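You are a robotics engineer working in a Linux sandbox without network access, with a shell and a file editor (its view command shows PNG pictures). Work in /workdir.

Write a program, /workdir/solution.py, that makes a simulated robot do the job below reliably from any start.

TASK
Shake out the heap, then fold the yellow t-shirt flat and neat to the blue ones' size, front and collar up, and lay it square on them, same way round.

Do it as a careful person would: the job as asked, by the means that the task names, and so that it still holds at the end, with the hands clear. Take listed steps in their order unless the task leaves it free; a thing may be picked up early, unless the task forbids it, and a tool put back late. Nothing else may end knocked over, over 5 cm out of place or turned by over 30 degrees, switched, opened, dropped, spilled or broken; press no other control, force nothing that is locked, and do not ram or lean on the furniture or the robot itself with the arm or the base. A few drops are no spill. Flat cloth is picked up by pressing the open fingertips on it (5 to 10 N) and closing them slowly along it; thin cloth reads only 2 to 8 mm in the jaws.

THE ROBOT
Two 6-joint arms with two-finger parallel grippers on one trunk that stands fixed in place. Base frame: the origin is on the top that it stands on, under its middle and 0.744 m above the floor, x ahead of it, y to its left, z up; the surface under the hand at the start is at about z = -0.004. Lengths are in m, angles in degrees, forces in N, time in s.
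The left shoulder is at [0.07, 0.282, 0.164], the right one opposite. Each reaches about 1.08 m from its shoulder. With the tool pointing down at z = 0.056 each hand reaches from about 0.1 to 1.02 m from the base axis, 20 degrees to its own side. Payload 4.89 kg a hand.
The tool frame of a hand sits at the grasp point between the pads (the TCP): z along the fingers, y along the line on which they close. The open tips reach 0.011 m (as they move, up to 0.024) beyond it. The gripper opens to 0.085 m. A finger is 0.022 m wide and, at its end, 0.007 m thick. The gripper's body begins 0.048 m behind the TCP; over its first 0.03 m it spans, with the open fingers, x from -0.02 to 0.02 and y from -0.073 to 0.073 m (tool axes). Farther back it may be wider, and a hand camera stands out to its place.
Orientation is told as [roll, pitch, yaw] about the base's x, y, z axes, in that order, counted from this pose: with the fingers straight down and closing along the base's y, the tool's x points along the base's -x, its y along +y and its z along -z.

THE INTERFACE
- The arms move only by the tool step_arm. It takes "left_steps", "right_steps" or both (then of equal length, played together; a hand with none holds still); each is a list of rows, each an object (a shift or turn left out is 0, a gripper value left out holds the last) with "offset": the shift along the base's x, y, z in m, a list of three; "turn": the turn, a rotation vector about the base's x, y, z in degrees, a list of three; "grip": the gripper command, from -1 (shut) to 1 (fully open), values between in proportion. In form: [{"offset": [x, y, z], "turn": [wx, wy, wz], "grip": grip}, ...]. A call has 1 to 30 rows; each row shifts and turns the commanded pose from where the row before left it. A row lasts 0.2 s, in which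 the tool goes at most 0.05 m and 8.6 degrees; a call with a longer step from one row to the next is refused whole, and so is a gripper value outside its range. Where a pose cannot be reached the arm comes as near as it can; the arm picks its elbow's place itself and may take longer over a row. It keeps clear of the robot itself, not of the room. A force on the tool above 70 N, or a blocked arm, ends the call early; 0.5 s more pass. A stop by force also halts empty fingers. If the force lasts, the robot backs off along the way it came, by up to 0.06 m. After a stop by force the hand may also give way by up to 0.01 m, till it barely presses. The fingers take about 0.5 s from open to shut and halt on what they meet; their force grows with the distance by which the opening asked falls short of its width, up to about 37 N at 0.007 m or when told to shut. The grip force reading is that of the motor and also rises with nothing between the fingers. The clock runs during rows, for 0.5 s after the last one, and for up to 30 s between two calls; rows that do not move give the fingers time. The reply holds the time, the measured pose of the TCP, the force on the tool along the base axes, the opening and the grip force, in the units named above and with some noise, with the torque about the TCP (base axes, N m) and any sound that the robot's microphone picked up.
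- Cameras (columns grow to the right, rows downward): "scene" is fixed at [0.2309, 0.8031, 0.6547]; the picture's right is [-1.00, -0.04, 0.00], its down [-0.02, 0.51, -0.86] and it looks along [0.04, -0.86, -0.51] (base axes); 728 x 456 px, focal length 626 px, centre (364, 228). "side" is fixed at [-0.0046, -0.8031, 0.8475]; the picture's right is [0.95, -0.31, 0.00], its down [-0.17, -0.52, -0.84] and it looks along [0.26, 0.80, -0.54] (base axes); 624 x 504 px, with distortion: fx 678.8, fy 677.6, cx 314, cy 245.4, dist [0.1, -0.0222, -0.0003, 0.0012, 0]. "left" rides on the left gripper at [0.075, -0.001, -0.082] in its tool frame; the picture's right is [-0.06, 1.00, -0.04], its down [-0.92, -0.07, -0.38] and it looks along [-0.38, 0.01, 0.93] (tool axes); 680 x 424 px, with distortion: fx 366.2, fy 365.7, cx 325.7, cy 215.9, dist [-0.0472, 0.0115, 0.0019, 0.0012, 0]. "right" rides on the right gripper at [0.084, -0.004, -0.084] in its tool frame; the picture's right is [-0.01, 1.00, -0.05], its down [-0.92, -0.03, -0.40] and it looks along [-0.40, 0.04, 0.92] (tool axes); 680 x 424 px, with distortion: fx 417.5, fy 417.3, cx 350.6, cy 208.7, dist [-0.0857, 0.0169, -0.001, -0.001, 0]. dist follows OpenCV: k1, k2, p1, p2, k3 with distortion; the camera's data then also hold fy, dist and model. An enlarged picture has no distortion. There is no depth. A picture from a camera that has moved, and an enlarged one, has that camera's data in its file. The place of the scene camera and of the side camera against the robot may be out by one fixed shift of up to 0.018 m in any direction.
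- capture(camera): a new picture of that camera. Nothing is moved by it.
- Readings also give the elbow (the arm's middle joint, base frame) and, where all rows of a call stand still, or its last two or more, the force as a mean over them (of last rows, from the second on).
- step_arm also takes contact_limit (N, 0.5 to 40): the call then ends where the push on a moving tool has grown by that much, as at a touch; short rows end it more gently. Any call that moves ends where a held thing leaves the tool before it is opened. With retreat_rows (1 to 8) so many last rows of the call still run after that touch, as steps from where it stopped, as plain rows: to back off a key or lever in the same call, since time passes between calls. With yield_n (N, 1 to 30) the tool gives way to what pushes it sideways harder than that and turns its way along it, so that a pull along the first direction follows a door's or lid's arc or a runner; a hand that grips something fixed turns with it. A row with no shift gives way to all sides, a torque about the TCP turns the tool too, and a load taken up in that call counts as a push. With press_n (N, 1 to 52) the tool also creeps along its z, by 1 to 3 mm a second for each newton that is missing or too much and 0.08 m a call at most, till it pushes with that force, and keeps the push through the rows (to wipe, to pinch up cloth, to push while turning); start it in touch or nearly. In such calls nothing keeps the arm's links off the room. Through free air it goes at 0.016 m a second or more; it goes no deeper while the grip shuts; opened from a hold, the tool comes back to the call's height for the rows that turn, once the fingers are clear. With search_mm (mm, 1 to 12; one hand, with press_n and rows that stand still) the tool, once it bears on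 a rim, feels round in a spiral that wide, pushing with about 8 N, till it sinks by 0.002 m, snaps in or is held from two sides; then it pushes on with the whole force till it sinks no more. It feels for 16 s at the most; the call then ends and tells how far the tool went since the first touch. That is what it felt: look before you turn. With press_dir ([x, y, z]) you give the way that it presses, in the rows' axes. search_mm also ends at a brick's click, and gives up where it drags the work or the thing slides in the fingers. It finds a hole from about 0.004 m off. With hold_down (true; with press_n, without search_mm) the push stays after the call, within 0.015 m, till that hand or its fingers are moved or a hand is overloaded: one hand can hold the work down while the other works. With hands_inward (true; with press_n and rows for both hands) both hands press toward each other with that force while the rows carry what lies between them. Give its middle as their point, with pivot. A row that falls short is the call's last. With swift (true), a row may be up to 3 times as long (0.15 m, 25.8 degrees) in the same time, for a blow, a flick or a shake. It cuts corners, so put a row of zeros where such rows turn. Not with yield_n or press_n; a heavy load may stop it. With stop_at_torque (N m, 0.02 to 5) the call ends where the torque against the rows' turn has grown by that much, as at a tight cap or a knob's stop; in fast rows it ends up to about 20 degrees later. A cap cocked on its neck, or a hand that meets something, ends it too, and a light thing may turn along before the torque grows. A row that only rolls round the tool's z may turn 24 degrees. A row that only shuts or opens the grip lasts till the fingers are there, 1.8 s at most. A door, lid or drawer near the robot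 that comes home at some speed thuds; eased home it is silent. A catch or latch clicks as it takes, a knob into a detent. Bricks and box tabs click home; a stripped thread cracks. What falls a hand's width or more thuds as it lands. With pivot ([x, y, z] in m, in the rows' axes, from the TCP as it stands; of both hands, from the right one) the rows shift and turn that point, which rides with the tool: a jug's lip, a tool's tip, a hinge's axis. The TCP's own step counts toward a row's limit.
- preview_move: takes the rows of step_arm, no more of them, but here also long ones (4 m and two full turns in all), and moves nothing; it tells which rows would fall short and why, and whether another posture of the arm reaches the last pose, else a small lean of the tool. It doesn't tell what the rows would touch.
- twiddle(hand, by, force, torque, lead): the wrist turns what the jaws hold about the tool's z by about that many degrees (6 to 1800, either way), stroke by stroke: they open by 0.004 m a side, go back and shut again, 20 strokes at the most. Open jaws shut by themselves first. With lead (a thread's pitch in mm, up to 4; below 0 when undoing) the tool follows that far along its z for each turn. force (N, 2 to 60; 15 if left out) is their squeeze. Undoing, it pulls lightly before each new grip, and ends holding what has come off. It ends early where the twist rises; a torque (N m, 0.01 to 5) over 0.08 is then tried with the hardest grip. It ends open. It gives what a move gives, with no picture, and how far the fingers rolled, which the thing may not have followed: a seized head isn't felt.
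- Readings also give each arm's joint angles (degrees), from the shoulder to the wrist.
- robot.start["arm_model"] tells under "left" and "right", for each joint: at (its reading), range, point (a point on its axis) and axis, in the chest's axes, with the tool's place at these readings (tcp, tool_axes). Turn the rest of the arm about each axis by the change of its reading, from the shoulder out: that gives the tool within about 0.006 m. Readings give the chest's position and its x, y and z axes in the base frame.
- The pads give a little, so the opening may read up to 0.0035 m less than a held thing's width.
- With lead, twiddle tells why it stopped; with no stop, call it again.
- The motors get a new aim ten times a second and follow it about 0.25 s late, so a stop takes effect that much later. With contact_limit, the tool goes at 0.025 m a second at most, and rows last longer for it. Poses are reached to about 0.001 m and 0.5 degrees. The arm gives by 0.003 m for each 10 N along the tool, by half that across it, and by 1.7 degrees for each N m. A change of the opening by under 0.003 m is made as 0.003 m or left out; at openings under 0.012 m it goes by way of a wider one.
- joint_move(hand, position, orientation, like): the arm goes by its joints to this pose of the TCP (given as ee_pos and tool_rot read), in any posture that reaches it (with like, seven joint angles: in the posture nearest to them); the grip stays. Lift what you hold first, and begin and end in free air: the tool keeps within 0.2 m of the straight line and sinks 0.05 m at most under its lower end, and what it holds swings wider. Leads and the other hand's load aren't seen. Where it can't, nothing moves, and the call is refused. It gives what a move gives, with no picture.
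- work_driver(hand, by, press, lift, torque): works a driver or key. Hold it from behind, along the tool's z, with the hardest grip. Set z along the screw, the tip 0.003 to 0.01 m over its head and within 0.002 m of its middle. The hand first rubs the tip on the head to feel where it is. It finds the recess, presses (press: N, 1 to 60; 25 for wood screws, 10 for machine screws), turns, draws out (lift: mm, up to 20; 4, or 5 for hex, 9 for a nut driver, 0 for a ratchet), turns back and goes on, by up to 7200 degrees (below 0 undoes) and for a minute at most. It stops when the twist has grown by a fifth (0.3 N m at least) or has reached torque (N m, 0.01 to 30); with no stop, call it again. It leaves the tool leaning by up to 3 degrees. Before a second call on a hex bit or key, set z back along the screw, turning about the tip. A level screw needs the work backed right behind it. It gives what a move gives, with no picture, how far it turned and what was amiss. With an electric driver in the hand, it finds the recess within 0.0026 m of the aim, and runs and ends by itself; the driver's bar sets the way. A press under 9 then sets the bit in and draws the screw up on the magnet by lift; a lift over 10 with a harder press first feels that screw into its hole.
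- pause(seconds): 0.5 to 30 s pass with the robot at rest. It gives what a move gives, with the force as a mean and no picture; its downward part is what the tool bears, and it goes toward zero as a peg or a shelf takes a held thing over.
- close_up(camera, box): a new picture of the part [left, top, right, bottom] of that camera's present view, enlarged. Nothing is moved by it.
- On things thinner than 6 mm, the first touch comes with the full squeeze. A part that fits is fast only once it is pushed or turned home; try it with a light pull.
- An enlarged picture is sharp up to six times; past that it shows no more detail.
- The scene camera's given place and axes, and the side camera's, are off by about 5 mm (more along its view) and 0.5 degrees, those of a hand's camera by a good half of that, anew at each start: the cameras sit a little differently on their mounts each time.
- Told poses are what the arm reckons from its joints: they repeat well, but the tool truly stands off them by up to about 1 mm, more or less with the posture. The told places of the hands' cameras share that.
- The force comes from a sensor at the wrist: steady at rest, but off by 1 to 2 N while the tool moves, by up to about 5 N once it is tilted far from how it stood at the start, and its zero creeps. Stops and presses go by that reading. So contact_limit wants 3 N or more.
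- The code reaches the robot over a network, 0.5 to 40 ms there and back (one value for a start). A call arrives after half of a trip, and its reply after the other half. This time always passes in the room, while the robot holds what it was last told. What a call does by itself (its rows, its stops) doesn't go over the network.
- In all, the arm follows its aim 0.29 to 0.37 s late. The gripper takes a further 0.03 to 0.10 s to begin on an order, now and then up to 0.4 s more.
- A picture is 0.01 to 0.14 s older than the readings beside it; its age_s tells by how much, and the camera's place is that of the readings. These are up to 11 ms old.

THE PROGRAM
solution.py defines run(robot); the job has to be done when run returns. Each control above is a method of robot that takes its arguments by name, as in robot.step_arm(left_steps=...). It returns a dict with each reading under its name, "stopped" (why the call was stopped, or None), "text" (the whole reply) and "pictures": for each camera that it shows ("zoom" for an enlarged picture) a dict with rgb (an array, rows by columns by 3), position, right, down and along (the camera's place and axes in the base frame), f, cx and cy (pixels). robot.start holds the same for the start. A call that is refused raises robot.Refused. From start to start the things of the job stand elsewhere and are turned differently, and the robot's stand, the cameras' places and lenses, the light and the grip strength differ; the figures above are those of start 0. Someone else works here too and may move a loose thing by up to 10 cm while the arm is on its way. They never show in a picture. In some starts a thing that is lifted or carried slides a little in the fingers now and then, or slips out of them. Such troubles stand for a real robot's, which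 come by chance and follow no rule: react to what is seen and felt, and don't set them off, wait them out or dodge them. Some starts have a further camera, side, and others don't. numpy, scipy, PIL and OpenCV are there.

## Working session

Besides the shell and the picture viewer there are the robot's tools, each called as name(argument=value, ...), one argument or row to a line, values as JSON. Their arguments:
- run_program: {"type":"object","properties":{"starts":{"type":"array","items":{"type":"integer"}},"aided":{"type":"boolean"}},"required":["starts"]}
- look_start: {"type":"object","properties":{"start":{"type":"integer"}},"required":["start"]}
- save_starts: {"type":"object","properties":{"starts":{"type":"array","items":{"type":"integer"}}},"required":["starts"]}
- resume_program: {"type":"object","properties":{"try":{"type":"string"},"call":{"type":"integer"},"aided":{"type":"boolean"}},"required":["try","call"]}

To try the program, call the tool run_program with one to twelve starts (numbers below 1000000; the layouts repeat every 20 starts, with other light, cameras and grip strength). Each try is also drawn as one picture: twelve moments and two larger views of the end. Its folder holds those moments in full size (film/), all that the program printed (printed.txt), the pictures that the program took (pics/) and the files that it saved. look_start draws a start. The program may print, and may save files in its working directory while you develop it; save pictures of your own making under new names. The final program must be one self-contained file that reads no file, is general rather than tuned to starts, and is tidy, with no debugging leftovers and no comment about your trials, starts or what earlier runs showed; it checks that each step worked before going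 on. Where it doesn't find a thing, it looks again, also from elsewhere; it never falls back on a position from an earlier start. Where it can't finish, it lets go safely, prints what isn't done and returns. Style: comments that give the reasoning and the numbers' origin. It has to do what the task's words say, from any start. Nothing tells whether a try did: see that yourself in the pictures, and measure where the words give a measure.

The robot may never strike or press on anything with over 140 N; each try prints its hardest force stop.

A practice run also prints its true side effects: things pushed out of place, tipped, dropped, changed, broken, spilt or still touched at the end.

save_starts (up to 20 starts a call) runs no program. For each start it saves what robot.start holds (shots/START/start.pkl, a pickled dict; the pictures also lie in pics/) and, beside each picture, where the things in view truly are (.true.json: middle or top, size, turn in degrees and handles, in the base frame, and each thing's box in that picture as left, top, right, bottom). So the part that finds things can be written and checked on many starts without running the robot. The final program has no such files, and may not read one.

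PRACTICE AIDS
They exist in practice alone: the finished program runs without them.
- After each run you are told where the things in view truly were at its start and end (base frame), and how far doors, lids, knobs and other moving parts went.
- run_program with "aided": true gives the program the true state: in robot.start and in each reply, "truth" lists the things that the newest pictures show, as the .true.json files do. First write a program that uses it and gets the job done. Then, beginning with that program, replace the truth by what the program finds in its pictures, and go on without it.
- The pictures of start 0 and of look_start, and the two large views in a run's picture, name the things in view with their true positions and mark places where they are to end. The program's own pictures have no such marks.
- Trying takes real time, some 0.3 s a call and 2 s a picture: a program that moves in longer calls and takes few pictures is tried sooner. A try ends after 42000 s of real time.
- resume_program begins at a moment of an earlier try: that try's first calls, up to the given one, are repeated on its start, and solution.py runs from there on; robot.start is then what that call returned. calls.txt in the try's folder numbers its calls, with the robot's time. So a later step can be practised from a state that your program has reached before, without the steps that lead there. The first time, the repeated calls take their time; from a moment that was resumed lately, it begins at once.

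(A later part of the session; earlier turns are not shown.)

```bash
cd /workdir && cat src/50_motion.py src/55_plan.py src/57_look.py src/60_hands.py
```

```text
# ---------------------------------------------------------------------------- moving
# Both hands' poses go together as a "stance", an array of 2 by 6, left first.
PLAIN_ROW = (0.048, 8.3)  # m and degrees a row, just inside step_arm's limits
TRAVEL_ROW = (0.1, 20.0)  # in swift calls
CARRY_ROW = (0.085, 16.0)
LAY_ROW = (0.06, 12.0)
FOLD_ROW = (0.042, 12.0)


def grip_for(opening):
    return float(np.clip(2 * opening / FULL_OPEN - 1, -1, 1))


def blend(stances, row=PLAIN_ROW):
    """The stances after each row on the straight ways from one given stance to the next."""
    out = []
    for a, b in zip(stances[:-1], stances[1:]):
        change = np.asarray(b) - a
        rows = max(np.linalg.norm(change[..., :3], axis=-1).max() / row[0],
                   np.linalg.norm(change[..., 3:], axis=-1).max() * 1.15 / row[1])
        count = max(1, math.ceil(rows - 1e-6))
        out += [a + change * k / count for k in range(1, count + 1)]
    return np.array(out)


def by_hand(stances):
    return {hand: np.asarray(stances)[..., i, :] for i, hand in enumerate(HANDS)}


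class Arms:
    """Drives both arms and keeps track of the stance that they were told to take."""

    def __init__(self, robot):
        self.robot, self.reading = robot, robot.start
        self.stance = self.measured()

    def measured(self):
        stance = []
        for hand in HANDS:
            turned = Rotation.from_euler("xyz", self.reading[hand + "_tool_rot"], degrees=True)
            wrist = turned.apply(UP)
            lean = unit(wrist[:2]) * math.degrees(math.acos(min(1.0, wrist[2])))
            upright = Rotation.from_rotvec([lean[1], -lean[0], 0], degrees=True) * turned
            joints = self.reading[hand + "_joint angles"]
            yaw = SIDE[hand] * (joints[-1] - joints[0])  # roughly; this tells which full turn is meant
            yaw += wrap(upright.as_rotvec(degrees=True)[2] - yaw)
            stance.append([*self.reading[hand + "_ee_pos"], yaw, *lean])
        return np.array(stance)

    def upward_forces(self):
        return np.array([self.reading[hand + "_ft_force"][2] for hand in HANDS], float)

    def opening(self, hand):
        return self.reading[hand + "_opening"]

    def rows(self, stances):
        rows = {}
        for hand, path in by_hand([self.stance, *stances]).items():
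            axes = tool_axes(path)
            turns = Rotation.from_matrix(axes[1:] @ axes[:-1].transpose(0, 2, 1)).as_rotvec(degrees=True)
            rows[hand + "_steps"] = [{"offset": offset.tolist(), "turn": turn.tolist()}
                                     for offset, turn in zip(np.diff(path[:, :3], axis=0), turns)]
        return rows

    def play(self, stances, openings=None, hands=HANDS, retries=2, **options):
        """One row for each stance. Raises Failed if the arms are stopped or keep falling short."""
        for first in range(0, len(stances), 30):
            part = np.array(stances[first:first + 30])
            rows = self.rows(part)
            for hand, opening in (openings or {}).items():
                for row, width in zip(rows[hand + "_steps"], np.atleast_1d(opening)[first:]):
                    row["grip"] = grip_for(width)
            try:
                self.reading = self.robot.step_arm(**{h + "_steps": rows[h + "_steps"] for h in hands}, **options)
            except self.robot.Refused as refusal:
                raise Failed(f"a move was refused: {refusal}") from refusal
            stopped, short = self.reading["stopped"], "out of reach" in self.reading["text"]
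            self.stance = self.measured() if stopped or short else part[-1]
            if short and retries and not stopped:
                # In a long row one hand may run up on the place that the other is just leaving.
                reached = first + np.abs((part - self.stance) * [1, 1, 1, 0.005, 0.005, 0.005]).sum((1, 2)).argmin()
                rest = blend([self.stance, *stances[min(reached + 1, len(stances) - 1):]], (0.02, 5.0))
                self.play(rest, {h: np.ravel(o)[-1] for h, o in (openings or {}).items()}, hands, retries - 1, **options)
            elif short or (stopped and "contact_limit" not in options):
                raise Failed(stopped or "a pose was out of reach")
            if stopped or short:
                return


def find_route(room, start, goal, floor):
    """Stances that lead from start to goal clear of everything. A hand that changes its place
    crosses over with its TCP at the height floor or above, if it has room to rise."""
    travels = np.abs(goal - start)[:, [0, 1, 3]].max(1) > 0.005
    needed = min(0.004, room.clearance(by_hand([start, goal])).min() - 0.002)

    def free(a, b):
        return room.is_free([a, b], needed)

    def raised(stance):
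        high = np.array(stance)
        high[travels, 2] = np.maximum(high[travels, 2], floor)
        return high

    # Two trees of ways grow at random from both ends until a straight move joins them.
    trees = [[[raised(end) if free(end, raised(end)) else end]] for end in (start, goal)]
    random = np.random.default_rng(0)
    way = [trees[0][0][0], trees[1][0][0]]
    way = way if free(*way) else None
    for attempt in range(1500):
        if way:
            break
        tree, other_tree = trees[attempt % 2], trees[1 - attempt % 2]
        branch = tree[random.integers(len(tree)) * (random.random() < 0.7)]
        shift = (other_tree[0][0] - branch[-1]) * random.choice([0, 0, 0.3, 0.6, 1], (2, 1))
        shift += random.normal(size=(2, 6)) * [0.1, 0.1, 0.1, 20, 6, 6] * min(1, attempt / 60) * random.random((2, 1))
        stance = branch[-1] + shift
        stance[:, 2] = np.maximum(stance[:, 2], floor)
        if free(branch[-1], stance):
            tree.append(branch + [stance])
            nearest = sorted(other_tree, key=lambda other: len(blend([stance, other[-1]])))[:2]
            way = next((tree[-1] + other[::-1] for other in [other_tree[0], *nearest] if free(stance, other[-1])), None)
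            way = way and way[::-1 if attempt % 2 else 1]
    if not way:
        raise Failed("the arms have no free way to their next place")
    route, i = [start, way[0]], 0
    while i < len(way) - 1:
        i = next(j for j in range(len(way) - 1, i, -1) if j == i + 1 or free(way[i], way[j]))
        route.append(way[i])
    return [start] + [b for a, b in zip(route, route[1:] + [goal]) if np.abs(b - a).max() > 1e-6]


# ---------------------------------------------------------------------------- planning a move with cloth
# A "track" lists the poses of one pair of fingertips during a move: open on the cloth, shut,
# along the way, where they let go, and where they have stroked the cloth flat. The planner picks the hand for each track, which way
# round it grips, and the lean at each step that is nearest to the track's and keeps the arms
# clear. It adds a pose drawn back from the cloth at both ends.
LEANS = np.vstack([size * direction(np.arange(count) * 360 / count)  # sideways, and toward the outer finger
                   for size, count in ((0, 1), (10, 8), (20, 12), (33, 16), (46, 16), (60, 16))])
LEAN_CHANGES = ((LEANS[:, None] - LEANS) ** 2).sum(-1) / 40 ** 2
# Both fingertips have to be near the table to pinch, so the hand may hardly lean along its jaws:
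# least of all inward, which lifts the outer finger over the lowest layers of cloth.
PINCH_COSTS = np.where((LEANS[:, 1] > -11) & (LEANS[:, 1] < 18) & (np.abs(LEANS[:, 0]) < 47),
                       np.maximum(LEANS[:, 1] / 12, -LEANS[:, 1] / 4) ** 2, np.inf)
MARGIN = 0.006  # kept at a track's poses, so that the ways between them are clear too
SHUT_REACH = tip_reach(0.0)
RELEASE = 0.022  # the opening that frees the cloth without disturbing it
Plan = collections.namedtuple("Plan", "cost hands stances")
Step = collections.namedtuple("Step", "costs poses balls")  # each by lean


def from_tips(tips, openings=0.0):
    """TCP poses that bring the fingertips, with their lowest corner, to these poses."""
    poses = np.array(tips, float)
    axes = tool_axes(poses)
    poses[..., :3] -= SHUT_REACH * axes[..., 2]
    poses[..., 2] += 0.011 * np.abs(axes[..., 2, 0]) + (0.007 + openings / 2) * np.abs(axes[..., 2, 1])
    return poses


def steps_of(room, hand, track, turn, pinches):
    """The Steps of a track with the grip turned so far, or None if one of them can't be taken."""
    openings = np.zeros(len(track) + 1 + pinches)
    openings[:2] = 2 * np.linalg.norm(track[1, :2] - track[0, :2]) * pinches
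    openings[-2:] = RELEASE
    track = np.vstack([track[:int(pinches)], track, track[-1:]])
    tips = np.tile(track, (len(LEANS), 1, 1))
    tips[..., 3] += turn
    sideways = direction(track[:, 3])
    tips[..., 4:] = LEANS[:, None, :1] * sideways + LEANS[:, None, 1:] * perp(sideways)
    misses = ((tips[..., 4:] - track[:, 4:]) ** 2).sum(-1) / 30 ** 2
    poses = from_tips(tips, openings)
    for end in (0, -1) if pinches else (-1,):
        poses[:, end, :3] += 0.02 * UP - 0.03 * tool_axes(poses[:, end])[..., 2]
    balls, gaps = room.arm_clearance(hand, poses.reshape(-1, 6))
    balls, costs = balls.reshape(*misses.shape, -1, 3), np.where(gaps.reshape(misses.shape) >= MARGIN, misses, np.inf)
    costs[:, 0] += PINCH_COSTS if pinches else 0
    # The lean stays the same from coming down to shutting, and from letting go to drawing back.
    parts = np.split(np.arange(len(track)), range(3 if pinches else 1, len(track) - 2))
    steps = [Step(costs[:, part].sum(1), poses[:, part], balls[:, part]) for part in parts]
    return steps if all(np.isfinite(step.costs.min()) for step in steps) else None


def pair_up(room, left_steps, right_steps, limit):
    """Cheap leans that keep the arms apart, found step by step: (cost, stances), or None."""
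    total, stances, before = 0.0, [], None
    for left, right in zip(left_steps, right_steps):
        costs = left.costs[:, None] + right.costs
        changes = LEAN_CHANGES[before[0]][:, None] + LEAN_CHANGES[before[1]] if before else 0.0
        order = np.argsort(np.where(total + costs < limit, costs + changes, np.inf), axis=None)
        order = order[:(total + costs < limit).sum()]

        def apart():
            for batch in np.split(order, [1, 40, 250, 800]):
                i, j = np.unravel_index(batch, costs.shape)
                clear = arms_gap(left.balls[i], right.balls[j]).min(1) >= MARGIN
                yield from list(zip(i[clear], j[clear]))[:16:2]

        for before in apart():
            part = np.stack([left.poses[before[0]], right.poses[before[1]]], 1)
            if not stances or room.is_free([stances[-1], part[0]]):
                break
        else:
            return None
        total += costs[before]
        stances += list(part)
    return total, np.array(stances)


def resting_poses(room, hand, now):
    """Where an idle hand may wait, the nearest first."""
    poses = np.array([pose(BASE[hand][:2] + radius * direction(a), z, a) for radius in (0.3, 0.4, 0.5)
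                      for a in range(-90, 91, 20) for z in (0.25, 0.4, 0.55)])
    poses = np.vstack([poses, now]) if now[2] > 0.15 else poses
    poses = poses[room.arm_clearance(hand, poses)[1] >= MARGIN]
    return poses[np.argsort(np.linalg.norm(poses[:, :3] - now[:3], axis=1))]


def with_idle_hand(room, hand, poses, stance, gap=0.08):
    """Stances for one hand's poses, with the other hand waiting well out of the way; or None."""
    idle = OTHER[hand]
    way = blend([poses[0], *poses], (0.05, 15.0))
    balls = arm_balls(hand, way)[0]
    for rest in resting_poses(room, idle, by_hand(stance)[idle]):
        rest_balls = arm_balls(idle, rest)[0]
        over_cloth = np.linalg.norm(rest_balls[0, FRONT, None, :2] - way[:, :2], axis=-1).min() < 0.2
        if not over_cloth and arms_gap(balls, rest_balls).min() >= MARGIN and \
                ball_gap(balls, BALL_RADII, rest_balls[:, FRONT], BALL_RADII[FRONT] + gap).min() >= 0:
            return np.array([[p if h == hand else rest for h in HANDS] for p in poses])
    return None


def plan_tracks(room, tracks, stance, holders=None, limit=np.inf):
    """The cheapest Plan under the limit, or None. With holders, these hands grip the cloth already."""
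    best, tracks = None, np.array(tracks)
    fingers = np.vstack([2 * tracks[:, 0] - tracks[:, 1], tracks[:, 1]])
    if not holders and ((sample(room.space, fingers[:, :2]) < 0.012) & (fingers[:, 2] < room.table_z + 0.02)).any():
        return None  # a finger would come down on the pile or on the robot's feet
    for hands in [holders] if holders else itertools.permutations(HANDS, len(tracks)):
        ways = {}
        for hand, track in zip(hands, tracks):
            if holders:
                turns = [180.0 * round((by_hand(stance)[hand][3] - track[0, 3]) / 180)]
            else:
                middle = 180.0 * math.floor((heading(track[0, :2] - BASE[hand][:2]) - track[:, 3].mean()) / 180)
                turns = [middle, middle + 180] if all(ways.values()) else []
            ways[hand] = list(filter(None, (steps_of(room, hand, track, turn, not holders) for turn in turns)))
        for chosen in itertools.product(*(ways[hand] for hand in HANDS if hand in ways)):
            cost = sum(step.costs.min() for steps in chosen for step in steps)
            if cost >= limit:
                continue
            if len(chosen) == 2:
                cost, stances = pair_up(room, *chosen, limit) or (np.inf, None)
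            else:
                poses = np.vstack([step.poses[step.costs.argmin()] for step in chosen[0]])
                stances = with_idle_hand(room, hands[0], poses, stance)
            if stances is not None and (len(chosen) == 2 or room.is_free(stances)):
                best, limit = Plan(cost, tuple(hands), stances), cost
    return best



# ---------------------------------------------------------------------------- where to look from

class HandCamera:
    """Foresees a hand camera's view from one of its pictures and the hand's pose at that time."""

    def __init__(self, picture, then):
        self.picture = picture
        self.place = (picture["position"] - then[:3]) @ tool_axes(then)
        self.axes = {name: picture[name] @ tool_axes(then) for name in ("right", "down", "along")}

    def at(self, tool):
        axes = tool_axes(tool)
        return dict(self.picture, position=tool[:3] + axes @ self.place,
                    **{name: axes @ axis for name, axis in self.axes.items()})

    def aimed(self, eyes, target, yaws):
        """The hand's poses that put the camera at these places. The fingers cover the picture's
        lower corners, so the target goes a little above its middle."""
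        middle = unit(self.axes["along"] - 0.1 * self.axes["down"])
        poses = np.zeros((len(eyes), 6))
        poses[:, 3] = yaws
        for _ in range(6):
            poses[:, 4:] -= perp(np.degrees(np.cross(tool_axes(poses) @ middle, unit(target - eyes))))
        poses[:, :3] = eyes - tool_axes(poses) @ self.place
        return poses


def plan_look(room, cameras, stance, area):
    """The hand and the stance that show the most of a polygon on the table, from nearly above."""
    rim = rim_points(area)[0]
    points = np.c_[rim, np.zeros(len(rim))]
    target = (points.min(0) + points.max(0)) / 2
    shifts = np.arange(-0.2, 0.21, 0.1)
    choices = np.array(list(itertools.product(shifts, shifts, (0.48, 0.56, 0.64, 0.72, 0.8), range(-150, 151, 30))))
    options = []
    for hand, camera in cameras.items():
        poses = camera.aimed(target + choices[:, :3], target, choices[:, 3])
        change = poses - by_hand(stance)[hand]
        costs = (np.linalg.norm(choices[:, :2], axis=1) + 0.6 * choices[:, 2]
                 + 0.15 * np.linalg.norm(change[:, :2], axis=1) + np.abs(change[:, 3]) / 900)
        options += [(costs[i], hand, poses[i]) for i in np.flatnonzero(room.arm_clearance(hand, poses)[1] > 0.015)]
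    best = (np.inf, None, None)
    for cost, hand, tool in sorted(options, key=lambda option: option[0])[:500]:
        if cost >= best[0]:
            break
        picture = cameras[hand].at(tool)
        pixels = project(picture, points).astype(np.float32)[None]

        def total(hidden):
            return cost + 20 * (1 - cv2.remap(np.uint8(~hidden), pixels, None, cv2.INTER_NEAREST).mean())

        if total(hidden_by_fingers(picture, tool)) < best[0]:
            stances = with_idle_hand(room, hand, [tool], stance, 0.15)
            if stances is not None:
                option = (total(hidden_by_robot(picture, hand, by_hand(stances[0]))), hand, stances[0])
                best = min(best, option, key=lambda one: one[0])
    return best[1:]

# ---------------------------------------------------------------------------- handling cloth

def backed_off(stance, hands, back, up=0.0):
    """The stance with these hands drawn back along their fingers, and raised."""
    stance = np.array(stance)
    for i in map(HANDS.index, hands):
        stance[i, :3] += up * UP - back * tool_axes(stance[i])[:, 2]
    return stance


class Hands(Arms):
    """The moves that all steps are made of."""

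    room = None

    def travel(self, goal, floor=0.16, openings=None):
        route = find_route(self.room, self.stance, goal, self.room.table_z + floor)
        # Swift rows cut corners, so each corner is given twice, which makes a row of rest.
        self.play(blend([route[0], *np.repeat(route[1:-1], 2, 0), route[-1]], TRAVEL_ROW), openings, swift=True)

    def follow(self, stances, row=PLAIN_ROW, openings=None):
        swift = {"swift": True} if row[0] > PLAIN_ROW[0] or row[1] > PLAIN_ROW[1] else {}
        self.play(blend([self.stance, *stances], row), openings, **swift)

    def holds_cloth(self, hand, thickness=0.0005):
        return thickness < self.opening(hand) < 0.018

    def pinch(self, plan, floor=0.11, thickness=0.0005):
        """The inner finger holds the cloth still while the outer one sweeps its rim up. For that
        the hand moves inward by half of what the fingers close. Tells whether each hand has caught
        that thickness of cloth; if not, they have let go again."""
        above, at, shut = plan.stances[:3].copy()
        wide = {hand: 2 * np.linalg.norm(by_hand(shut - at)[hand][:2]) + 0.004 for hand in plan.hands}
        self.travel(above, floor, wide)
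        unloaded = self.upward_forces()
        self.follow([backed_off(at, plan.hands, 0.0, up) for up in (0.022, 0.007, 0.0)])
        # The tips should press with 5 N at least, and the arm gives by 0.3 mm for each newton.
        deeper = 0.0003 * np.clip(5 + unloaded - self.upward_forces(), 0, 5) * np.isin(HANDS, plan.hands)
        at[:, 2], shut[:, 2] = at[:, 2] - deeper, shut[:, 2] - deeper
        # The last squeeze drives cloth under the fingertips, so the hand eases off the table for it.
        shares, rises = np.array([0.25, 0.5, 0.75, 1.0, 1.0]), (0, 0, 0, 0.002, 0.004)
        self.play([backed_off(at + (shut - at) * share, plan.hands, 0.0, up) for share, up in zip(shares, rises)],
                  {hand: wide[hand] * (1 - shares) for hand in plan.hands})
        if all(self.holds_cloth(hand, thickness) for hand in plan.hands):
            return True
        self.play([backed_off(shut + (at - shut) * share, plan.hands, 0.0, 0.004) for share in shares[:-1]],
                  {hand: wide[hand] * shares for hand in plan.hands})
        self.follow([above])
        return False

    def finish(self, plan, first, row, opening=RELEASE):
        """Follows the plan from this stance on, lets go, strokes the cloth flat and draws back."""
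        self.follow(plan.stances[first:-2], row)
        self.follow(plan.stances[-3:], (0.025, 8.0), {hand: np.linspace(RELEASE, opening, 3) for hand in plan.hands})

    def shake(self):
        """Jerks the hands down and up, so that what clings together falls apart."""
        top = self.stance
        low = backed_off(top, filter(self.holds_cloth, HANDS), 0.0, -0.07)
        if self.room.is_free([top, low]):
            self.play([low, top] * 3, swift=True)

    def pull_taut(self):
        """Moves the hands apart until the cloth pulls, and gives the width at which it hangs straight."""
        def tips():
            return self.stance[:, :3] + SHUT_REACH * tool_axes(self.stance)[..., 2]

        apart = np.outer([1, -1], pose(unit(tips()[0] - tips()[1]), 0))
        way = self.stance + np.arange(1, 9)[:, None, None] * 0.005 * apart
        way = way[np.minimum.accumulate(self.room.clearance(by_hand(way))) > 0]
        self.play(way, contact_limit=3.0)
        return np.linalg.norm(tips()[0] - tips()[1]) - 0.015 * bool(self.reading["stopped"])

    def let_go(self):
        """Sets down whatever is held, right where the hands are, and draws them back from it."""
        holders = np.array([self.holds_cloth(hand) for hand in HANDS])
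        for height in (0.08, 0.16, 0.3) if holders.any() else ():
            low = self.stance.copy()
            low[holders & (low[:, 2] > height), 2] = height
            if self.room.is_free([self.stance, low]):
                self.follow([low])
                break
        shut = [hand for hand in HANDS if self.opening(hand) < 0.018]
        if shut:
            self.play([self.stance], {hand: 2 * RELEASE for hand in shut})
        down = [hand for hand, now in by_hand(self.stance).items() if now[2] < 0.1]
        if down:
            self.follow([backed_off(self.stance, down, 0.04, 0.03)])
```

```bash
cd /workdir && cat src/65_tracks.py src/67_places.py src/70_eyes.py
```

```text
# ---------------------------------------------------------------------------- the fingertips' tracks
# A Hold is a place on the cloth's rim, the direction out of the cloth there, how much cloth goes
# into the jaws, and how high over the table it lies.
Hold = collections.namedtuple("Hold", "rim out bite height", defaults=[0.0])
BITE = 0.028  # leaves over a centimetre between the pads even if the rim is misjudged by as much
FOLD_BITE = 0.036


def held_point(hold):
    return hold.rim - (hold.bite - 0.002) * hold.out


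def pinch_poses(hold, table_z):
    """Open with the outer finger 2 cm off the cloth, then shut. 2 mm under the top make 5 to 10 N."""
    yaw, opening, top = heading(hold.out) - 90, hold.bite + 0.02, table_z + hold.height
    return [pose(held_point(hold) + (opening / 2 - 0.002) * hold.out, top - 0.002, yaw),
            pose(held_point(hold), top - 0.001, yaw)]


def fold_track(hold, point, inward, table_z, thickness):
    """Carries the rim in a low arc over a fold that is to run through point, and leans the
    fingers over so that the cloth in them falls the right way."""
    radius = (point - held_point(hold)) @ inward
    foot = held_point(hold) + radius * inward
    track = pinch_poses(hold, table_z)
    landing = 1 - 0.6 * thickness / radius  # the round of the fold takes up some cloth
    for ahead, up, lean in ((-0.6, 0.55, 0), (0.1, 0.75, 15), (0.7 * landing, 0.4, 35), (landing, 0, 45)):
        track.append(pose(foot + ahead * radius * inward, table_z + thickness + up * radius, track[0][3], lean * inward))
    return np.array(track + [track[-1] + pose(0.7 * hold.bite * inward, 0.003)])


def carrying_tracks(holds, table_z, ahead=None, stops=(), width=None):
    """Pinches at the holds, lifts them and carries them like a bar. On the way to the first stop it
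    turns until the first hold is on the left of ahead; one hand alone turns its jaws that way.
    A stop gives the bar's middle, its height over the table, and how far the hands lean ahead."""
    points = np.array([held_point(hold) for hold in holds])
    start, offsets = points.mean(0), points - points.mean(0)
    way = [(start - 0.04 * np.mean([hold.out for hold in holds], 0), 0.15, 0.0, np.zeros(2))]
    if stops:
        if len(holds) == 2:
            turn = wrap(heading(perp(ahead)) - heading(offsets[0]))
        else:
            turn = wrap(heading(ahead) - heading(holds[0].out), 180)
        way += [(start + share * (stops[0][0] - start), stops[0][1], share * turn, np.zeros(2)) for share in (0.33, 0.67)]
        way += [(middle, height, turn, lean * ahead) for middle, height, lean in stops]
    return np.array([pinch_poses(hold, table_z)
                     + [pose(placed(offset, middle, direction(turn)), table_z + height, heading(hold.out) - 90 + turn, lean)
                        for middle, height, turn, lean in way]
                     for hold, offset in zip(holds, offsets if width is None else unit(offsets) * width / 2)])


def laying_tracks(holds, hanging, end, ahead, table_z, width=None):
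    """Lets the shirt hang free, then lays it down along a slope of 45 degrees that ends at end.
    The slope is 3 cm longer than the shirt, which draws out the end that touches first."""
    top, start = hanging + 0.05, end - (hanging + 0.03) * ahead
    stops = [(start, top, 0), ((start + end) / 2, top / 2, 15), (end, 0.012, 30), (end + 0.7 * BITE * ahead, 0.01, 30)]
    return carrying_tracks(holds, table_z, ahead, stops, width)


def side_fold_tracks(shirt, side, width, table_z, mask=None):
    """Folds one side in by its hem and by the outermost point of its sleeve. Without a mask, the
    shirt is taken to lie just as its outline does; that serves to foresee the move."""
    out = side * perp(shirt.down)
    rims = on_shirt(shirt, np.array([HEM - [0.02, 0], CUFF]) * [1, side])
    if mask is not None:
        rim = outline(mask)
        rims = [rim_near(mask, rims[0], out), rim_near(mask, rim[rim @ out > (rim @ out).max() - 0.012].mean(0), out)]
    line = shirt.neck + (width / 2 - 0.008) * out  # the round of the fold bulges out by this much
    return [fold_track(Hold(rim, out, BITE), line, -out, table_z, 0.014) for rim in rims]


def end_holds(parcel, out, bite, mask):
    """Holds 2 cm inside both corners of one end, the left one first, equally far from the middle."""
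    ends = placed([[parcel.length / 2, side * (parcel.width / 2 - 0.021)] for side in (1, -1)], parcel.middle, out)
    rims = ends if mask is None else [rim_near(mask, end, out) for end in ends]
    return [Hold(rim, out, np.clip(bite + (rim - end) @ out, 0.02, 0.06)) for rim, end in zip(rims, ends)]


def half_fold_tracks(strip, table_z, mask=None):
    """Lays the hem a little beyond the collar. Lifting the shirt by this fold rolls the hem back by
    some 2 cm, so that it is hidden under the collar in the end."""
    line = strip.middle + 0.012 * strip.up
    return [fold_track(hold, line, strip.up, table_z, 0.022) for hold in end_holds(strip, -strip.up, BITE, mask)]


def stacking_tracks(parcel, pile, table_z, mask=None):
    """Lifts the folded shirt by its fold and lays it down the other way up. The collar and the hem
    hang a little down the pile's side and are drawn up over its edge as the hands swing away from
    there, which keeps the shirt taut."""
    holds, ahead = end_holds(parcel, -parcel.up, FOLD_BITE, mask)[::-1], -pile.up
    hanging, edge = parcel.length - FOLD_BITE, pile.middle - parcel.length / 2 * ahead
    stops = [(edge - 0.03 * ahead, PILE_HEIGHT + hanging + 0.04, 0)]
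    for angle, short, lean in ((-3, 0.015, 0), (30, 0.015, 15), (60, 0.007, 10), (85, -0.002, 0)):
        up, forward = (hanging - short) * direction(angle)
        stops.append((edge + forward * ahead, PILE_HEIGHT + up, lean))
    stops.append((stops[-1][0] + 0.7 * FOLD_BITE * ahead, PILE_HEIGHT + 0.012, 0))
    return carrying_tracks(holds, table_z, ahead, stops)


# ---------------------------------------------------------------------------- where to lay the shirt
# The free table is hardly larger than the shirt, and both hands can work close together only in
# some directions. So the shirt is always laid where the moves that follow are possible.
Place = collections.namedtuple("Place", "cost origin along")
LINE_LENGTH = 0.49  # the shirt's diagonal, less the bite: so far it hangs down from one corner
WORK_MIDDLE = np.array([0.38, 0.05])  # both hands reach there equally well
IMPOSSIBLE = 30.0  # the cost of a move without a plan; easy ones cost under 10


def rank_places(room, stance, footprint, moves, rounds=1):
    """Good Places for a footprint, the best first. moves(origin, along) lists the tracks of the
    moves that are to follow. They are planned for the roomiest places of each direction, and in
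    further rounds for places near the best ones."""
    rim = rim_points(np.array(footprint))[0][::2]
    middle, random = rim.mean(0), np.random.default_rng(0)

    def crowding(centres, turn):
        gaps = sample(room.space, centres[..., None, :] + placed(rim - middle, 0, direction(turn))).min(-1)
        return (np.maximum(0.05 - gaps, 0) / 0.02) ** 2 + 3 * np.linalg.norm(centres - WORK_MIDDLE, axis=-1)

    def cost_of(spot, bound):
        cost, along = crowding(spot[:2], spot[2]), direction(spot[2])
        for tracks in moves(placed(-middle, spot[:2], along), along):
            plan = cost < bound and plan_tracks(room, tracks, stance, limit=min(IMPOSSIBLE, bound - cost))
            cost += plan.cost if plan else IMPOSSIBLE
        return cost

    centres = MAP_XY[::20, ::20][room.space[::20, ::20] > 0.08].astype(float)
    spots = np.array([[*centre, turn] for turn in range(0, 360, 15) for centre in centres[np.argsort(crowding(centres, turn))[:2]]])
    costs, scatter = [], np.array([0.025, 0.025, 7.0])  # about how closely the shirt can be laid
    for _ in range(rounds):
        for spot in spots[len(costs):]:
            costs.append(cost_of(spot, min(costs, default=np.inf) + 15))
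        best = np.repeat(spots[np.argsort(costs)[:10]], 3, axis=0)
        spots = np.vstack([spots, best + scatter * random.normal(size=best.shape)])
    # A place is only as good as its neighbours, since the shirt may land on any of them.
    spots, costs = spots[:len(costs)], np.minimum(costs, min(costs) + IMPOSSIBLE)
    near = np.exp(-((wrap(spots[:, None] - spots) / scatter) ** 2).sum(-1))
    means = near @ costs / near.sum(1)
    return [Place(means[i], placed(-middle, spots[i, :2], direction(spots[i, 2])), direction(spots[i, 2]))
            for i in np.argsort(means) if costs[i] < costs.min() + 15]


def line_places(room, stance, pile):
    """For the shirt drawn out from one corner, which comes to lie at the origin."""
    def moves(origin, along):
        ends = [Hold(origin + 0.02 * along, along, BITE), Hold(origin - 0.46 * along, -along, BITE)]
        return [carrying_tracks(ends, room.table_z)]

    return rank_places(room, stance, [[0.06, 0], [-0.25, 0.09], [-0.52, 0.04], [-0.52, -0.04], [-0.25, -0.09]], moves)


def spread_places(room, stance, pile):
    """For the shirt laid down by two far corners, with the origin between them. Its hem or its
    shoulders come to lie at the other side; they are taken next."""
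    def moves(origin, along):
        pairs = [[(-0.31, -0.14), (-0.31, 0.14)], [(-0.3, -0.01), (-0.13, 0.21)], [(-0.13, -0.21), (-0.3, 0.01)]]
        return [carrying_tracks([Hold(rim, perp(unit(pair[1] - pair[0])), BITE) for rim in pair], room.table_z)
                for pair in placed(pairs, origin, along)]

    half = np.array([[0, 0.21], [-0.13, 0.22], [-0.32, 0.15]])
    return rank_places(room, stance, np.vstack([half, half[::-1] * [1, -1]]), moves)


def flat_places(room, stance, pile):
    """For the flat shirt that is to be taken up once more by its hem."""
    def moves(origin, along):
        return [carrying_tracks([Hold(rim, along, BITE) for rim in placed([HEM, HEM * [1, -1]], origin, along)], room.table_z)]

    return rank_places(room, stance, OUTLINE, moves)


def folding_moves(shirt, pile, table_z, mask=None):
    """The tracks of all moves from the flat shirt to the pile, as they are to be expected."""
    strip, parcel = (Parcel(shirt.neck + size / 2 * shirt.down, -shirt.down, size, pile.width)
                     for size in shirt.size * HEM[0] * np.array([1, 0.5]))
    return [half_fold_tracks(strip, table_z), stacking_tracks(parcel, pile, table_z),
            *(side_fold_tracks(shirt, side, pile.width, table_z, mask) for side in (1, -1))]


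def folding_places(room, stance, pile):
    """For the flat shirt that is to be folded and stacked from there."""
    def moves(origin, along):
        return folding_moves(Shirt(origin, along, 1.0, None, None), pile, room.table_z)

    return rank_places(room, stance, OUTLINE, moves, 4)


# ---------------------------------------------------------------------------- looking round

def hull_of(points, extra):
    """The convex polygon round these points, wider by extra all round."""
    points = cv2.convexHull(np.float32(points)) + extra * direction(np.arange(0, 360, 45))
    return cv2.convexHull(np.float32(points).reshape(-1, 2))[:, 0].astype(float)


class Observer(Hands):
    """Finds the table, the pile and the shirt with the hands' cameras."""

    def __init__(self, robot):
        super().__init__(robot)
        self.first_stance = self.stance
        self.cameras = {h: HandCamera(robot.start["pictures"][h], now) for h, now in by_hand(self.stance).items()}
        self.pile, self.pile_moved = None, False
        self.shirt_area = None  # points that span the place where the shirt should lie now

    def look(self, points, height=0.004, extra=0.035):
        """A View of the place that these points span, or None if no camera can be brought over it."""
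        hand, stance = plan_look(self.room, self.cameras, self.stance, hull_of(points, extra))
        if hand is None:
            return None
        self.travel(stance, 0.12, {hand: FULL_OPEN})
        picture = self.robot.capture(camera=hand)["pictures"][hand]
        return View(picture, hand, by_hand(self.measured()), self.room.table_z + height)

    def search(self, what, find, expected, height):
        """Looks where a thing is expected, then over the whole table, until a view shows all of it."""
        areas = [[(x, y - 0.15), (x, y + 0.15), (x + 0.3, y)] for y in (0.0, -0.35, 0.35) for x in (0.03, 0.3)]
        for area in areas if expected is None else [expected] + areas:
            found = []
            while len(found) < 3:
                view = self.look(area, height, 0.035 + 0.015 * len(found))
                mask = view and find(view)
                if mask is None:
                    break
                area = outline(mask)
                if (sample(np.float32(grow(view.seen, -7) | grow(FEET, 20)), area) < 0.5).sum() < 8:
                    return view, mask
                found.append((view, mask))
            if found:
                return max(found, key=lambda sight: sight[1].sum())
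        raise Failed(f"{what} is nowhere to be seen")

    def shirt_in(self, view):
        table = self.room.table(0.25) & view.seen
        table &= ~grow(grow(FEET, 6) & (blur(view.colours()[..., 2], 1.0) < 0.3), 3)  # bare metal isn't warm
        blue = find_blue(view, table)
        # The print on the yellow shirt has some blue too, but no patch of it is 5 cm across.
        pile = blue & (grow(grow(blue, -12), 24) | polygon_mask(corners_of(self.pile, 0.03)))
        self.pile_moved |= area_of(pile & ~polygon_mask(corners_of(self.pile, 0.04))) > 0.001
        return find_shirt(view, table & ~grow(pile, 3), self.room.grain)

    def pile_in(self, view):
        mask = filled(largest_part(find_blue(view, self.room.table(0.3) & view.seen & ~FEET)))
        return mask if area_of(mask) > 0.01 else None  # far more than the blue in the print

    def find_the_shirt(self, height=0.004):
        view, mask = self.search("the yellow shirt", self.shirt_in, self.shirt_area, height)
        self.shirt_area = outline(mask)
        if self.pile_moved:
            self.find_the_pile()
            # As long as the shirt may hide a part of the pile, its new place isn't known for sure.
            self.pile_moved = (mask & polygon_mask(corners_of(self.pile, 0.01))).any()
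        return view, mask

    def find_the_pile(self):
        expected = None if self.pile is None else corners_of(self.pile)
        self.pile = fit_pile(*self.search("the blue pile", self.pile_in, expected, PILE_HEIGHT))
        self.room.space = depth_inside(self.room.table() & ~FEET & ~polygon_mask(corners_of(self.pile)))

    def find_the_table(self):
        """The wall shows in the hands' first pictures. A look into the far left corner confirms it,
        and shows where the table ends on the left."""
        views = [View(self.cameras[hand].picture, hand, by_hand(self.first_stance), 0.0) for hand in HANDS]
        normal, distance, length = find_table_edge(views, np.arange(-50, 50, 0.5))
        if length < 0.1:  # too little of it is in sight, so only the place of the hands is known to be free
            normal, distance = direction(0.0), self.first_stance[:, 0].max() + 0.1
        self.room = Room(normal, distance)
        corner = self.look(placed([[distance, 0.2], [distance, 0.6], [0.3, 0.6]], 0, normal), 0.0)
        views += [corner] if corner else []
        normal, distance, length = find_table_edge(views, np.arange(-50, 50, 0.5))
        if length >= 0.1:
            self.room = Room(normal, distance)
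        _, distance, length = find_table_edge(views, [heading(self.room.grain)])
        if length >= 0.05:
            self.room.left_edge = max(self.room.left_edge, distance)

    def touch_the_table(self, shirt_mask):
        """Feels the table's height, at a bare spot near the shirt."""
        bare = MAP_XY[::10, ::10][np.minimum(self.room.space, -depth_inside(shirt_mask))[::10, ::10] > 0.09]
        for spot in bare[np.argsort(np.linalg.norm(bare - WORK_MIDDLE, axis=1))]:
            hand = "left" if spot[1] > 0 else "right"
            # The stand's height varies by 1 cm, so the tips go from 1.6 cm over its level to as far under it.
            way = [pose(spot, tip_reach(0.04) + z, heading(spot - BASE[hand][:2])) for z in (0.04, 0.016, -0.016)]
            stances = with_idle_hand(self.room, hand, way, self.stance)
            if stances is not None and self.room.is_free(stances[:2], MARGIN):
                self.travel(stances[0], 0.16, {hand: 0.04})
                self.follow(stances[1:2])
                self.play(blend(stances[1:], (0.004, 1.0)), hands=[hand], contact_limit=4.0)
                if self.reading["stopped"]:
                    self.room.table_z = by_hand(self.stance)[hand][2] - tip_reach(0.04)
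                    self.follow(stances[:1])
                    return
                self.follow(stances[:1])
        raise Failed("the table's top can't be felt")

    def survey(self):
        self.find_the_table()
        self.find_the_pile()
        self.touch_the_table(self.find_the_shirt()[1])
```

```bash
cd /workdir && for f in build.sh ed.py proxy.py wrap.py res.py e13.py show.sh seen.py ends.py folds.py; do echo "=== $f"; cat dev/$f; done
```

```text
=== build.sh
cd /workdir && cat src/*.py dev/proxy.py dev/wrap.py "$@" > solution.py && python3 -c "import ast;ast.parse(open('/workdir/solution.py').read())"
=== ed.py
def sub(path, old, new, count=1):
    s=open(path).read(); assert old in s, (path, old); open(path,'w').write(s.replace(old,new,count))
def between(path, first, last, new):
    s=open(path).read(); a=s.index(first); b=s.index(last,a+1) if last else len(s); open(path,'w').write(s[:a]+new+s[b:])
=== proxy.py

import os, pickle, time
def start_no(): return int(os.getcwd().split('start')[-1].split('_')[0])
class Proxy:
    def __init__(s, r):
        s.r = r; s.start = r.start; s.Refused = r.Refused; s.t0 = time.time(); s.n = 0; s.f = open('log.txt', 'w'); s.last = r.start; s.tag = ''
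        s.truth = {}; s.note(r.start)
        pickle.dump(r.start, open('start.pkl', 'wb'))
    def note(s, r):
        tr = r.get('truth') or []
        for t in tr:
            if 'yellow' in t['name']: s.truth['shirt'] = t
        bl = sorted([t for t in tr if 'blue' in t['name']], key=lambda t: -t['top_z'])
        if bl: s.truth['pile'] = bl[0]
    def log(s, *a): print(f'[{time.time()-s.t0:5.0f} {s.last["time_s"]:6.1f} #{s.n}]', *a, flush=True, file=s.f)
    def step_arm(s, **kw):
        r = s.last = s.r.step_arm(**kw); s.n += 1
        n = len(kw.get('left_steps') or kw.get('right_steps'))
        extra = [l for l in r['text'].split('\n') if not l.startswith(('time_s', 'left_', 'right_', 'chest', 'left joints', 'right joints'))]
        s.log(f'  {n}r', *[f'{k}={v}' for k, v in kw.items() if 'steps' not in k], *[f"{h[0]}:{r[h+'_ee_pos']} F{r[h+'_ft_force']} o{r[h+'_opening']*1000:.1f}".replace(', ', ',') for h in HANDS], *extra)
        return r
    def preview_move(s, **kw):
        s.n += 1; return s.r.preview_move(**kw)
    def pause(s, **kw):
        s.n += 1; s.last = s.r.pause(**kw); return s.last
    def capture(s, camera):
        r = s.r.capture(camera=camera); s.n += 1; s.note(r)
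        with open(f'cap_{s.n:03d}_{camera}_{s.tag}.pkl', 'wb') as f: pickle.dump({'pic': r['pictures'][camera], 'truth': r.get('truth'), 'last': {k: v for k, v in s.last.items() if k != 'pictures'}}, f)
        t = s.truth.get('shirt')
        s.log('  cap', camera, s.tag, *([t['own_corners'], t['neck'], t['lies_open'], t['top_z']] if t and r.get('truth') else []))
        return r
    def snap(s, tag, *cams):
        old, s.tag = s.tag, tag
        for c in cams or ('scene', 'side'):
            if c in s.start['pictures'] or c in HANDS or not s.start['pictures']: s.capture(c)
        s.tag = old
    def close_up(s, camera, box):
        r = s.r.close_up(camera=camera, box=box); s.n += 1
        with open(f'cap_{s.n:03d}_{camera}_zoom{s.tag}.pkl', 'wb') as f: pickle.dump({'pic': r['pictures']['zoom'], 'truth': r.get('truth'), 'last': {k: v for k, v in s.last.items() if k != 'pictures'}}, f)
        s.log('  zoom', camera, box, r['pictures']['zoom']['rgb'].shape)
        return r
=== wrap.py

# ---- development wrapper: logs and keeps what the program saw
import traceback
_run = run
def _short(x):
    if isinstance(x, np.ndarray): return np.round(x, 3).tolist() if x.size < 13 else f'<{x.shape}>'
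    if isinstance(x, (float, np.floating)): return round(float(x), 3)
    if isinstance(x, (tuple, list)): return [_short(y) for y in x] if len(x) < 8 else f'<{len(x)}>'
    return x if isinstance(x, (int, str, bool, type(None), np.bool_)) else type(x).__name__
def run(robot):
    robot = Proxy(robot); G = globals(); state = {}
    def traced(owner, name, tag=False):
        f = G[name] if owner is None else getattr(owner, name)
        def g(*a, **k):
            t = time.process_time()
            if tag: robot.tag = name; robot.log('>>', name, *[_short(x) for x in a[1:] if not isinstance(x, View) and not (isinstance(x, np.ndarray) and x.size > 12)])
            try: r = f(*a, **k)
            except Exception as e: robot.log('!!', name, repr(e)); raise
            robot.log('==', name, _short(r), f'cpu {time.process_time() - t:.1f}'); return r
        G.__setitem__(name, g) if owner is None else setattr(owner, name, g)
    for n in TRACE_F: traced(None, n)
    for n in TRACE_M: traced(Folder, n)
    for n in TRACE_T: traced(Folder, n, True)
    old = Folder.search
    def search(self, what, *a):
        v, m = old(self, what, *a); state['self'] = self
        with open(f'seen_{robot.n:03d}_{what.split()[1]}_{robot.tag}.pkl', 'wb') as f:
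            pickle.dump(dict(pic=v.picture, hand=v.hand, poses=v.poses, height=self.room.table_z + a[-1], mask=np.packbits(m), truth=dict(robot.truth), stance=self.stance, pile=self.pile and tuple(self.pile),
                             room=(self.room.wall_normal, self.room.wall_distance, self.room.left_edge, self.room.table_z)), f)
        if robot.last['time_s'] - robot.start['time_s'] > SIM_LIMIT or os.path.exists('/workdir/STOP'): raise KeyboardInterrupt
        return v, m
    Folder.search = search
    for n, cams in SNAPS.items():
        def mk(f, n=n, cams=cams):
            def g(self, *a, **k):
                try: return f(self, *a, **k)
                finally: robot.snap(n, *cams)
            return g
        setattr(Folder, n, mk(getattr(Folder, n)))
    try:
        G.get('dev_run', _run)(robot)
        if 'dev_run' not in G and 'oblique' in G: oblique(state['self'], robot, state['self'].pile.middle, 0.04, 'obl')
    except KeyboardInterrupt: robot.log('TIME LIMIT')
    except Exception: robot.log('EXC', traceback.format_exc())
    robot.log('END')
TRACE_F = ['fit_pile', 'crease_area', 'folded_square', 'check_on_pile']
TRACE_M = ['best_laying', 'pull_taut', 'ready_to_fold', 'pinch']
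TRACE_T = ['draw_out', 'spread_by_ends', 'lay_flat', 'free_the_hands', 'fold', 'stack']
SNAPS = {}
SIM_LIMIT = 420
=== res.py

import glob
def setup(robot, tr, call):
    f = [f for f in sorted(glob.glob(f'/workdir/runs/{tr}/seen_*yellow*')) if int(f.split('seen_')[1][:3]) <= call][-1]; d = pickle.load(open(f, 'rb'))
    robot.last = robot.pause(seconds=0.5); robot.start = dict(robot.last, pictures={h: robot.capture(h)['pictures'][h] for h in HANDS})
    robot.start['pictures'].update({c: 1 for c in ('scene', 'side') if c in pickle.load(open(f'/workdir/runs/{tr}/start.pkl', 'rb')).get('pictures', {})})
    b = Folder(robot); b.room = Room(*d['room'][:2]); b.room.left_edge, b.room.table_z = d['room'][2:]; b.pile = Parcel(*d['pile'])
    b.room.space = depth_inside(b.room.table() & ~FEET & ~polygon_mask(corners_of(b.pile)))
    b.shirt_area = outline(np.unpackbits(d['mask'])[:MAP_XY[..., 0].size].reshape(MAP_XY.shape[:2]) > 0)
    return b
def oblique(b, robot, xy, z, tag, n=2):
    """low views of a place, for judging the thickness"""
    done = []
    for a in (0, 90, 180, 270, 45, 135, 225, 315):
        for hand in HANDS[::-1]:
            if a in done or len(done) >= n: continue
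            t = np.array([*xy, z]); d = direction(heading(b.pile.up) + a)
            p = b.cameras[hand].aimed(np.array([t + [*(0.24 * d), 0.17]]), t, [wrap(heading(-d))])
            if b.room.arm_clearance(hand, p)[1][0] < 0.015: continue
            st = with_idle_hand(b.room, hand, p, b.stance, 0.15)
            if st is None: continue
            b.travel(st[0], 0.16, {hand: FULL_OPEN}); robot.snap(tag, hand); done.append(a)
=== e13.py
def sleeve_hold(shirt, side, mask, most):
    a, c = on_shirt(shirt, np.array([SHOULDER, CUFF]) * [1, side]); r = unit(c - a); out = side * perp(r)
    end = (rim_near(mask, (a + c) / 2 - 0.012 * out, r, 0.08) - a) @ r
    return Hold(rim_near(mask, a + min(most, end - 0.024) * r, out), out, 0.024), end
def by_shoulders(b, robot, mask, shirt, most, yaw, lean, wider):
    tz = b.room.table_z
    holds, ends = zip(*[sleeve_hold(shirt, side, mask, most) for side in (-1, 1)]); robot.log(ends)
    mid = np.mean([held_point(h) for h in holds], 0); hanging = 0.2; ahead = -shirt.down
    width = np.linalg.norm(held_point(holds[0]) - held_point(holds[1]))
    stops = [(mid - 0.21 * ahead, 0.21, 0), (mid - 0.09 * ahead, 0.1, 15), (mid, 0.014, 25), (mid + 0.015 * ahead, 0.012, 30), (mid + 0.035 * ahead, 0.01, 30)]
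    tr = np.delete(carrying_tracks(holds, tz, ahead, stops, width + wider), [2, 3, 4], 1)
    tr[0, 2:-2, 3] += yaw; tr[1, 2:-2, 3] -= yaw
    tr[0, 2:-2, 4:] -= lean * perp(ahead); tr[1, 2:-2, 4:] += lean * perp(ahead)
    plan = b.planned(tr); robot.log(np.round(plan.stances, 2).reshape(-1, 12).tolist()[3:6])
    b.pinch(plan); b.follow(plan.stances[3:4], CARRY_ROW); robot.snap('mid', *HANDS)
    b.finish(plan, 4, LAY_ROW)
def dev_run(robot):
    b = setup(robot, '014_start78', 70)
    v, mask = b.find_the_shirt(); shirt = fit_shirt(mask)
    for a in ((0.036, 45, 0, 0.0), (0.036, 45, 25, 0.0), (0.03, 75, 0, 0.0)):
        by_shoulders(b, robot, mask, shirt, *a)
        v, mask = b.find_the_shirt(); shirt = fit_shirt(mask)
=== show.sh
cd /workdir; R=$(ls -d runs/* | tail -n 1); date; cut -c1-${W:-200} $R/log.txt | grep -v ' cap \|r swift\|r l:'
python3 dev/seen.py ${1:-4} 0.3 1.6 $R/seen_*yellow*; cp my/m.png my/m1.png
F=$(ls $R/cap_* | grep "${2:-zzz}"); if [ -n "$F" ]; then python3 dev/caps.py 4 480 $F; python3 -c "
import cv2,numpy as np
a,b=cv2.imread('my/m1.png'),cv2.imread('my/m.png'); w=max(a.shape[1],b.shape[1]); cv2.imwrite('my/m.png',np.vstack([np.pad(x,((0,0),(0,w-x.shape[1]),(0,0))) for x in (a,b)]))"; fi
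=== seen.py
# viewer for seen_*.pkl: COLS R SCALE files -> my/m.png
exec(open('/workdir/dev/lib.py').read())
def load_seen(f):
    d=pickle.load(open(f,'rb')); v=View(d['pic'],d['hand'],d['poses'],d['height'])
    m=np.unpackbits(d['mask'])[:MAP_XY[...,0].size].reshape(MAP_XY.shape[:2])>0
    return v,m,d
def room_of(d):
    r=Room(*d['room'][:2]); r.left_edge,r.table_z=d['room'][2:]
    if d['pile']: r.space=depth_inside(r.table()&~FEET&~polygon_mask(corners_of(Parcel(*d['pile']))))
    return r
def draw(f,R,S,fit=True,mask=None,vd=None):
    v,m,d=vd or load_seen(f)
    if mask is not None: m=mask
    o=outline(m); c=(o.min(0)+o.max(0))/2
    n=int(2*R/CELL*S); g=(np.arange(n)+0.5)/n*2*R-R
    xy=np.stack(np.meshgrid(c[0]-g,c[1]-g,indexing='ij'),-1)
    px=project(v.picture,np.dstack([xy,np.full((n,n),d['height'])])).astype(np.float32)
    im=cv2.remap(v.picture['rgb'],px,None,cv2.INTER_CUBIC)
    P=lambda p: np.round(((c-np.asarray(p)[...,:2]+R)/(2*R)*n)[...,::-1]).astype(np.int32)
    for p in P(o)[::2]: cv2.circle(im,tuple(map(int,p)),0,(255,0,0),-1)
    txt=re.sub(r'.*runs/\d+_start|\.pkl|seen_|yellow_','',f)
    if 'yellow' in f and fit:
        s=fit_shirt(m); t2=f'a{area_of(m):.3f} m{s.matched.sum()} s{s.size:.2f} F{int(front_is_up(v,m,s))}'
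        if s.matched.sum()>60:
            for p,k in zip(P(on_shirt(s,RIM)),s.matched): cv2.circle(im,tuple(map(int,p)),1,(0,255,0) if k else (0,0,0),-1)
        cv2.putText(im,t2,(3,n-5),0,0.42,(255,255,255),1)
    t=d['truth'].get('shirt')
    if t:
        for p,col in zip(t['own_corners']+[t['neck']],[(255,0,0),(255,0,255),(0,200,0),(0,255,255),(0,0,255)]): cv2.circle(im,tuple(map(int,P(p))),4,col,1)
    cv2.putText(im,txt,(3,12),0,0.42,(255,255,255),1)
    return im
if __name__=='__main__':
    grid([draw(f,float(sys.argv[2]),float(sys.argv[3])) for f in sys.argv[4:]],int(sys.argv[1]))
=== ends.py
# final views of a batch: top view with pile outline + oblique views
exec(open('/workdir/dev/seen.py').read().split("if __name__")[0])
T=[]
for run in sorted(sys.argv[1:]):
    F=[f for f in sorted(glob.glob(f'{run}/seen_*yellow_stack*')) if pickle.load(open(f,'rb'))['height']>0.03]
    for f in F:
        v,m,d=load_seen(f); P=Parcel(*d['pile']); n=380; R=0.16; g=(np.arange(n)+0.5)/n*2*R-R
        xy=placed(np.stack(np.meshgrid(-g,-g,indexing='ij'),-1),P.middle,P.up)
        im=cv2.remap(v.picture['rgb'],project(v.picture,np.dstack([xy,np.full((n,n),d['height'])])).astype(np.float32),None,cv2.INTER_CUBIC)
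        A=np.array([P.up,perp(P.up)]).T; rel=lambda x:(np.asarray(x)[...,:2]-P.middle)@A
        px=lambda p: np.round((R-rel(p))/(2*R)*n)[...,::-1].astype(np.int32)
        cv2.polylines(im,[px(corners_of(P))],True,(0,0,255))
        for p in px(outline(m))[::2]: cv2.circle(im,tuple(map(int,p)),0,(255,0,0),-1)
        p=fit_parcel(m,P.up); t=d['truth'].get('shirt'); b=d['truth'].get('pile')
        pr=np.median((print_of(v,m)-p.middle-p.length/2*p.up)@A,0)
        print(f[5:27],'mid',rel(p.middle),'turn',round(wrap(heading(p.up)-heading(P.up)),1),'dsize',np.array([p.length-P.length,p.width-P.width]),'corner',np.abs((corners_of(p)-corners_of(P))@A).max().round(3),'fill',round(area_of(m)/p.length/p.width,2),'print',pr,*(['thick',round(t['top_z']-b['top_z'],3),'neck',rel(t['neck']),'hem',rel(t['own_corners'][:2])[:,0],'cen',rel(t['centre'])-rel(b['centre'])] if t and b else []))
        cv2.putText(im,f[9:27],(3,12),0,0.45,(255,255,255),1); T.append(im)
        O=sorted(glob.glob(f'{run}/cap_*obl.pkl')) if f==F[-1] else []
        if O: 
            o=[cv2.resize(pickle.load(open(x,'rb'))['pic']['rgb'][::-1,::-1][100:,20:-20],(380,190),interpolation=cv2.INTER_AREA) for x in O]; T.append(np.vstack(o))
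grid(T,4)
=== folds.py
# each fold attempt as a row: flat, side 1, strip, parcel, on pile.  usage: SKIP COUNT runs...
exec(open('/workdir/dev/seen.py').read().split("if __name__")[0])
def tile(f,c,up,R,n=300,P=None):
    d=pickle.load(open(f,'rb')); m=np.unpackbits(d['mask'])[:MAP_XY[...,0].size].reshape(MAP_XY.shape[:2])>0
    g=(np.arange(n)+0.5)/n*2*R-R; xy=placed(np.stack(np.meshgrid(-g,-g,indexing='ij'),-1),c,up)
    im=cv2.remap(d['pic']['rgb'],project(d['pic'],np.dstack([xy,np.full((n,n),d['height'])])).astype(np.float32),None,cv2.INTER_CUBIC)
    px=lambda p: np.round((R-(np.asarray(p)[...,:2]-c)@np.array([up,perp(up)]).T)/(2*R)*n)[...,::-1].astype(np.int32)
    for p in px(outline(m))[::3]: cv2.circle(im,tuple(map(int,p)),0,(255,0,0),-1)
    t=d['truth'].get('shirt'); txt=re.sub(r'.*start|/seen|_yel.*','',f)
    if t:
        for p,col in zip(t['own_corners']+[t['neck']],[(255,0,0),(255,0,255),(0,200,0),(0,255,255),(0,0,255)]): cv2.circle(im,tuple(map(int,px(p))),3,col,1)
        txt+=f" z{1000*(t['top_z']-d['room'][3]-(0.04 if d['height']>0.03 else 0)):.0f} o{t['lies_open']}"
    cv2.putText(im,txt,(3,12),0,0.45,(255,255,255),1); return im
rows=[]
for run in sorted(sys.argv[3:]):
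    F=sorted(glob.glob(f'{run}/seen_*yellow*')); tag=[f.split('yellow_')[1][:-4] for f in F]
    for i in range(1,len(F)):
        if tag[i]=='fold' and tag[i-1]!='fold':
            j=i
            while j<len(F) and tag[j] in('fold','stack'): j+=1
            rows.append(F[i-1:j])
print(len(rows)); T=[]
for row in rows[int(sys.argv[1]):][:int(sys.argv[2])]:
    v,m,d=load_seen(row[0]); s=fit_shirt(m); row=row if len(row)<=6 else row[:4]+row[-2:]
    for f in row:
        d=pickle.load(open(f,'rb')); P=Parcel(*d['pile'])
        T.append(tile(f,P.middle,P.up,0.16) if d['height']>0.03 else tile(f,on_shirt(s,[0.21,0]),-s.down,0.265))
    T+=[T[0]*0]*(6-len(row))
grid(T,6)
```

```bash
cd /workdir && python3 dev/folds.py 0 5 runs/023_start92 runs/023_start96 runs/023_start87 runs/023_start83 runs/023_start94
```

```text
6
```

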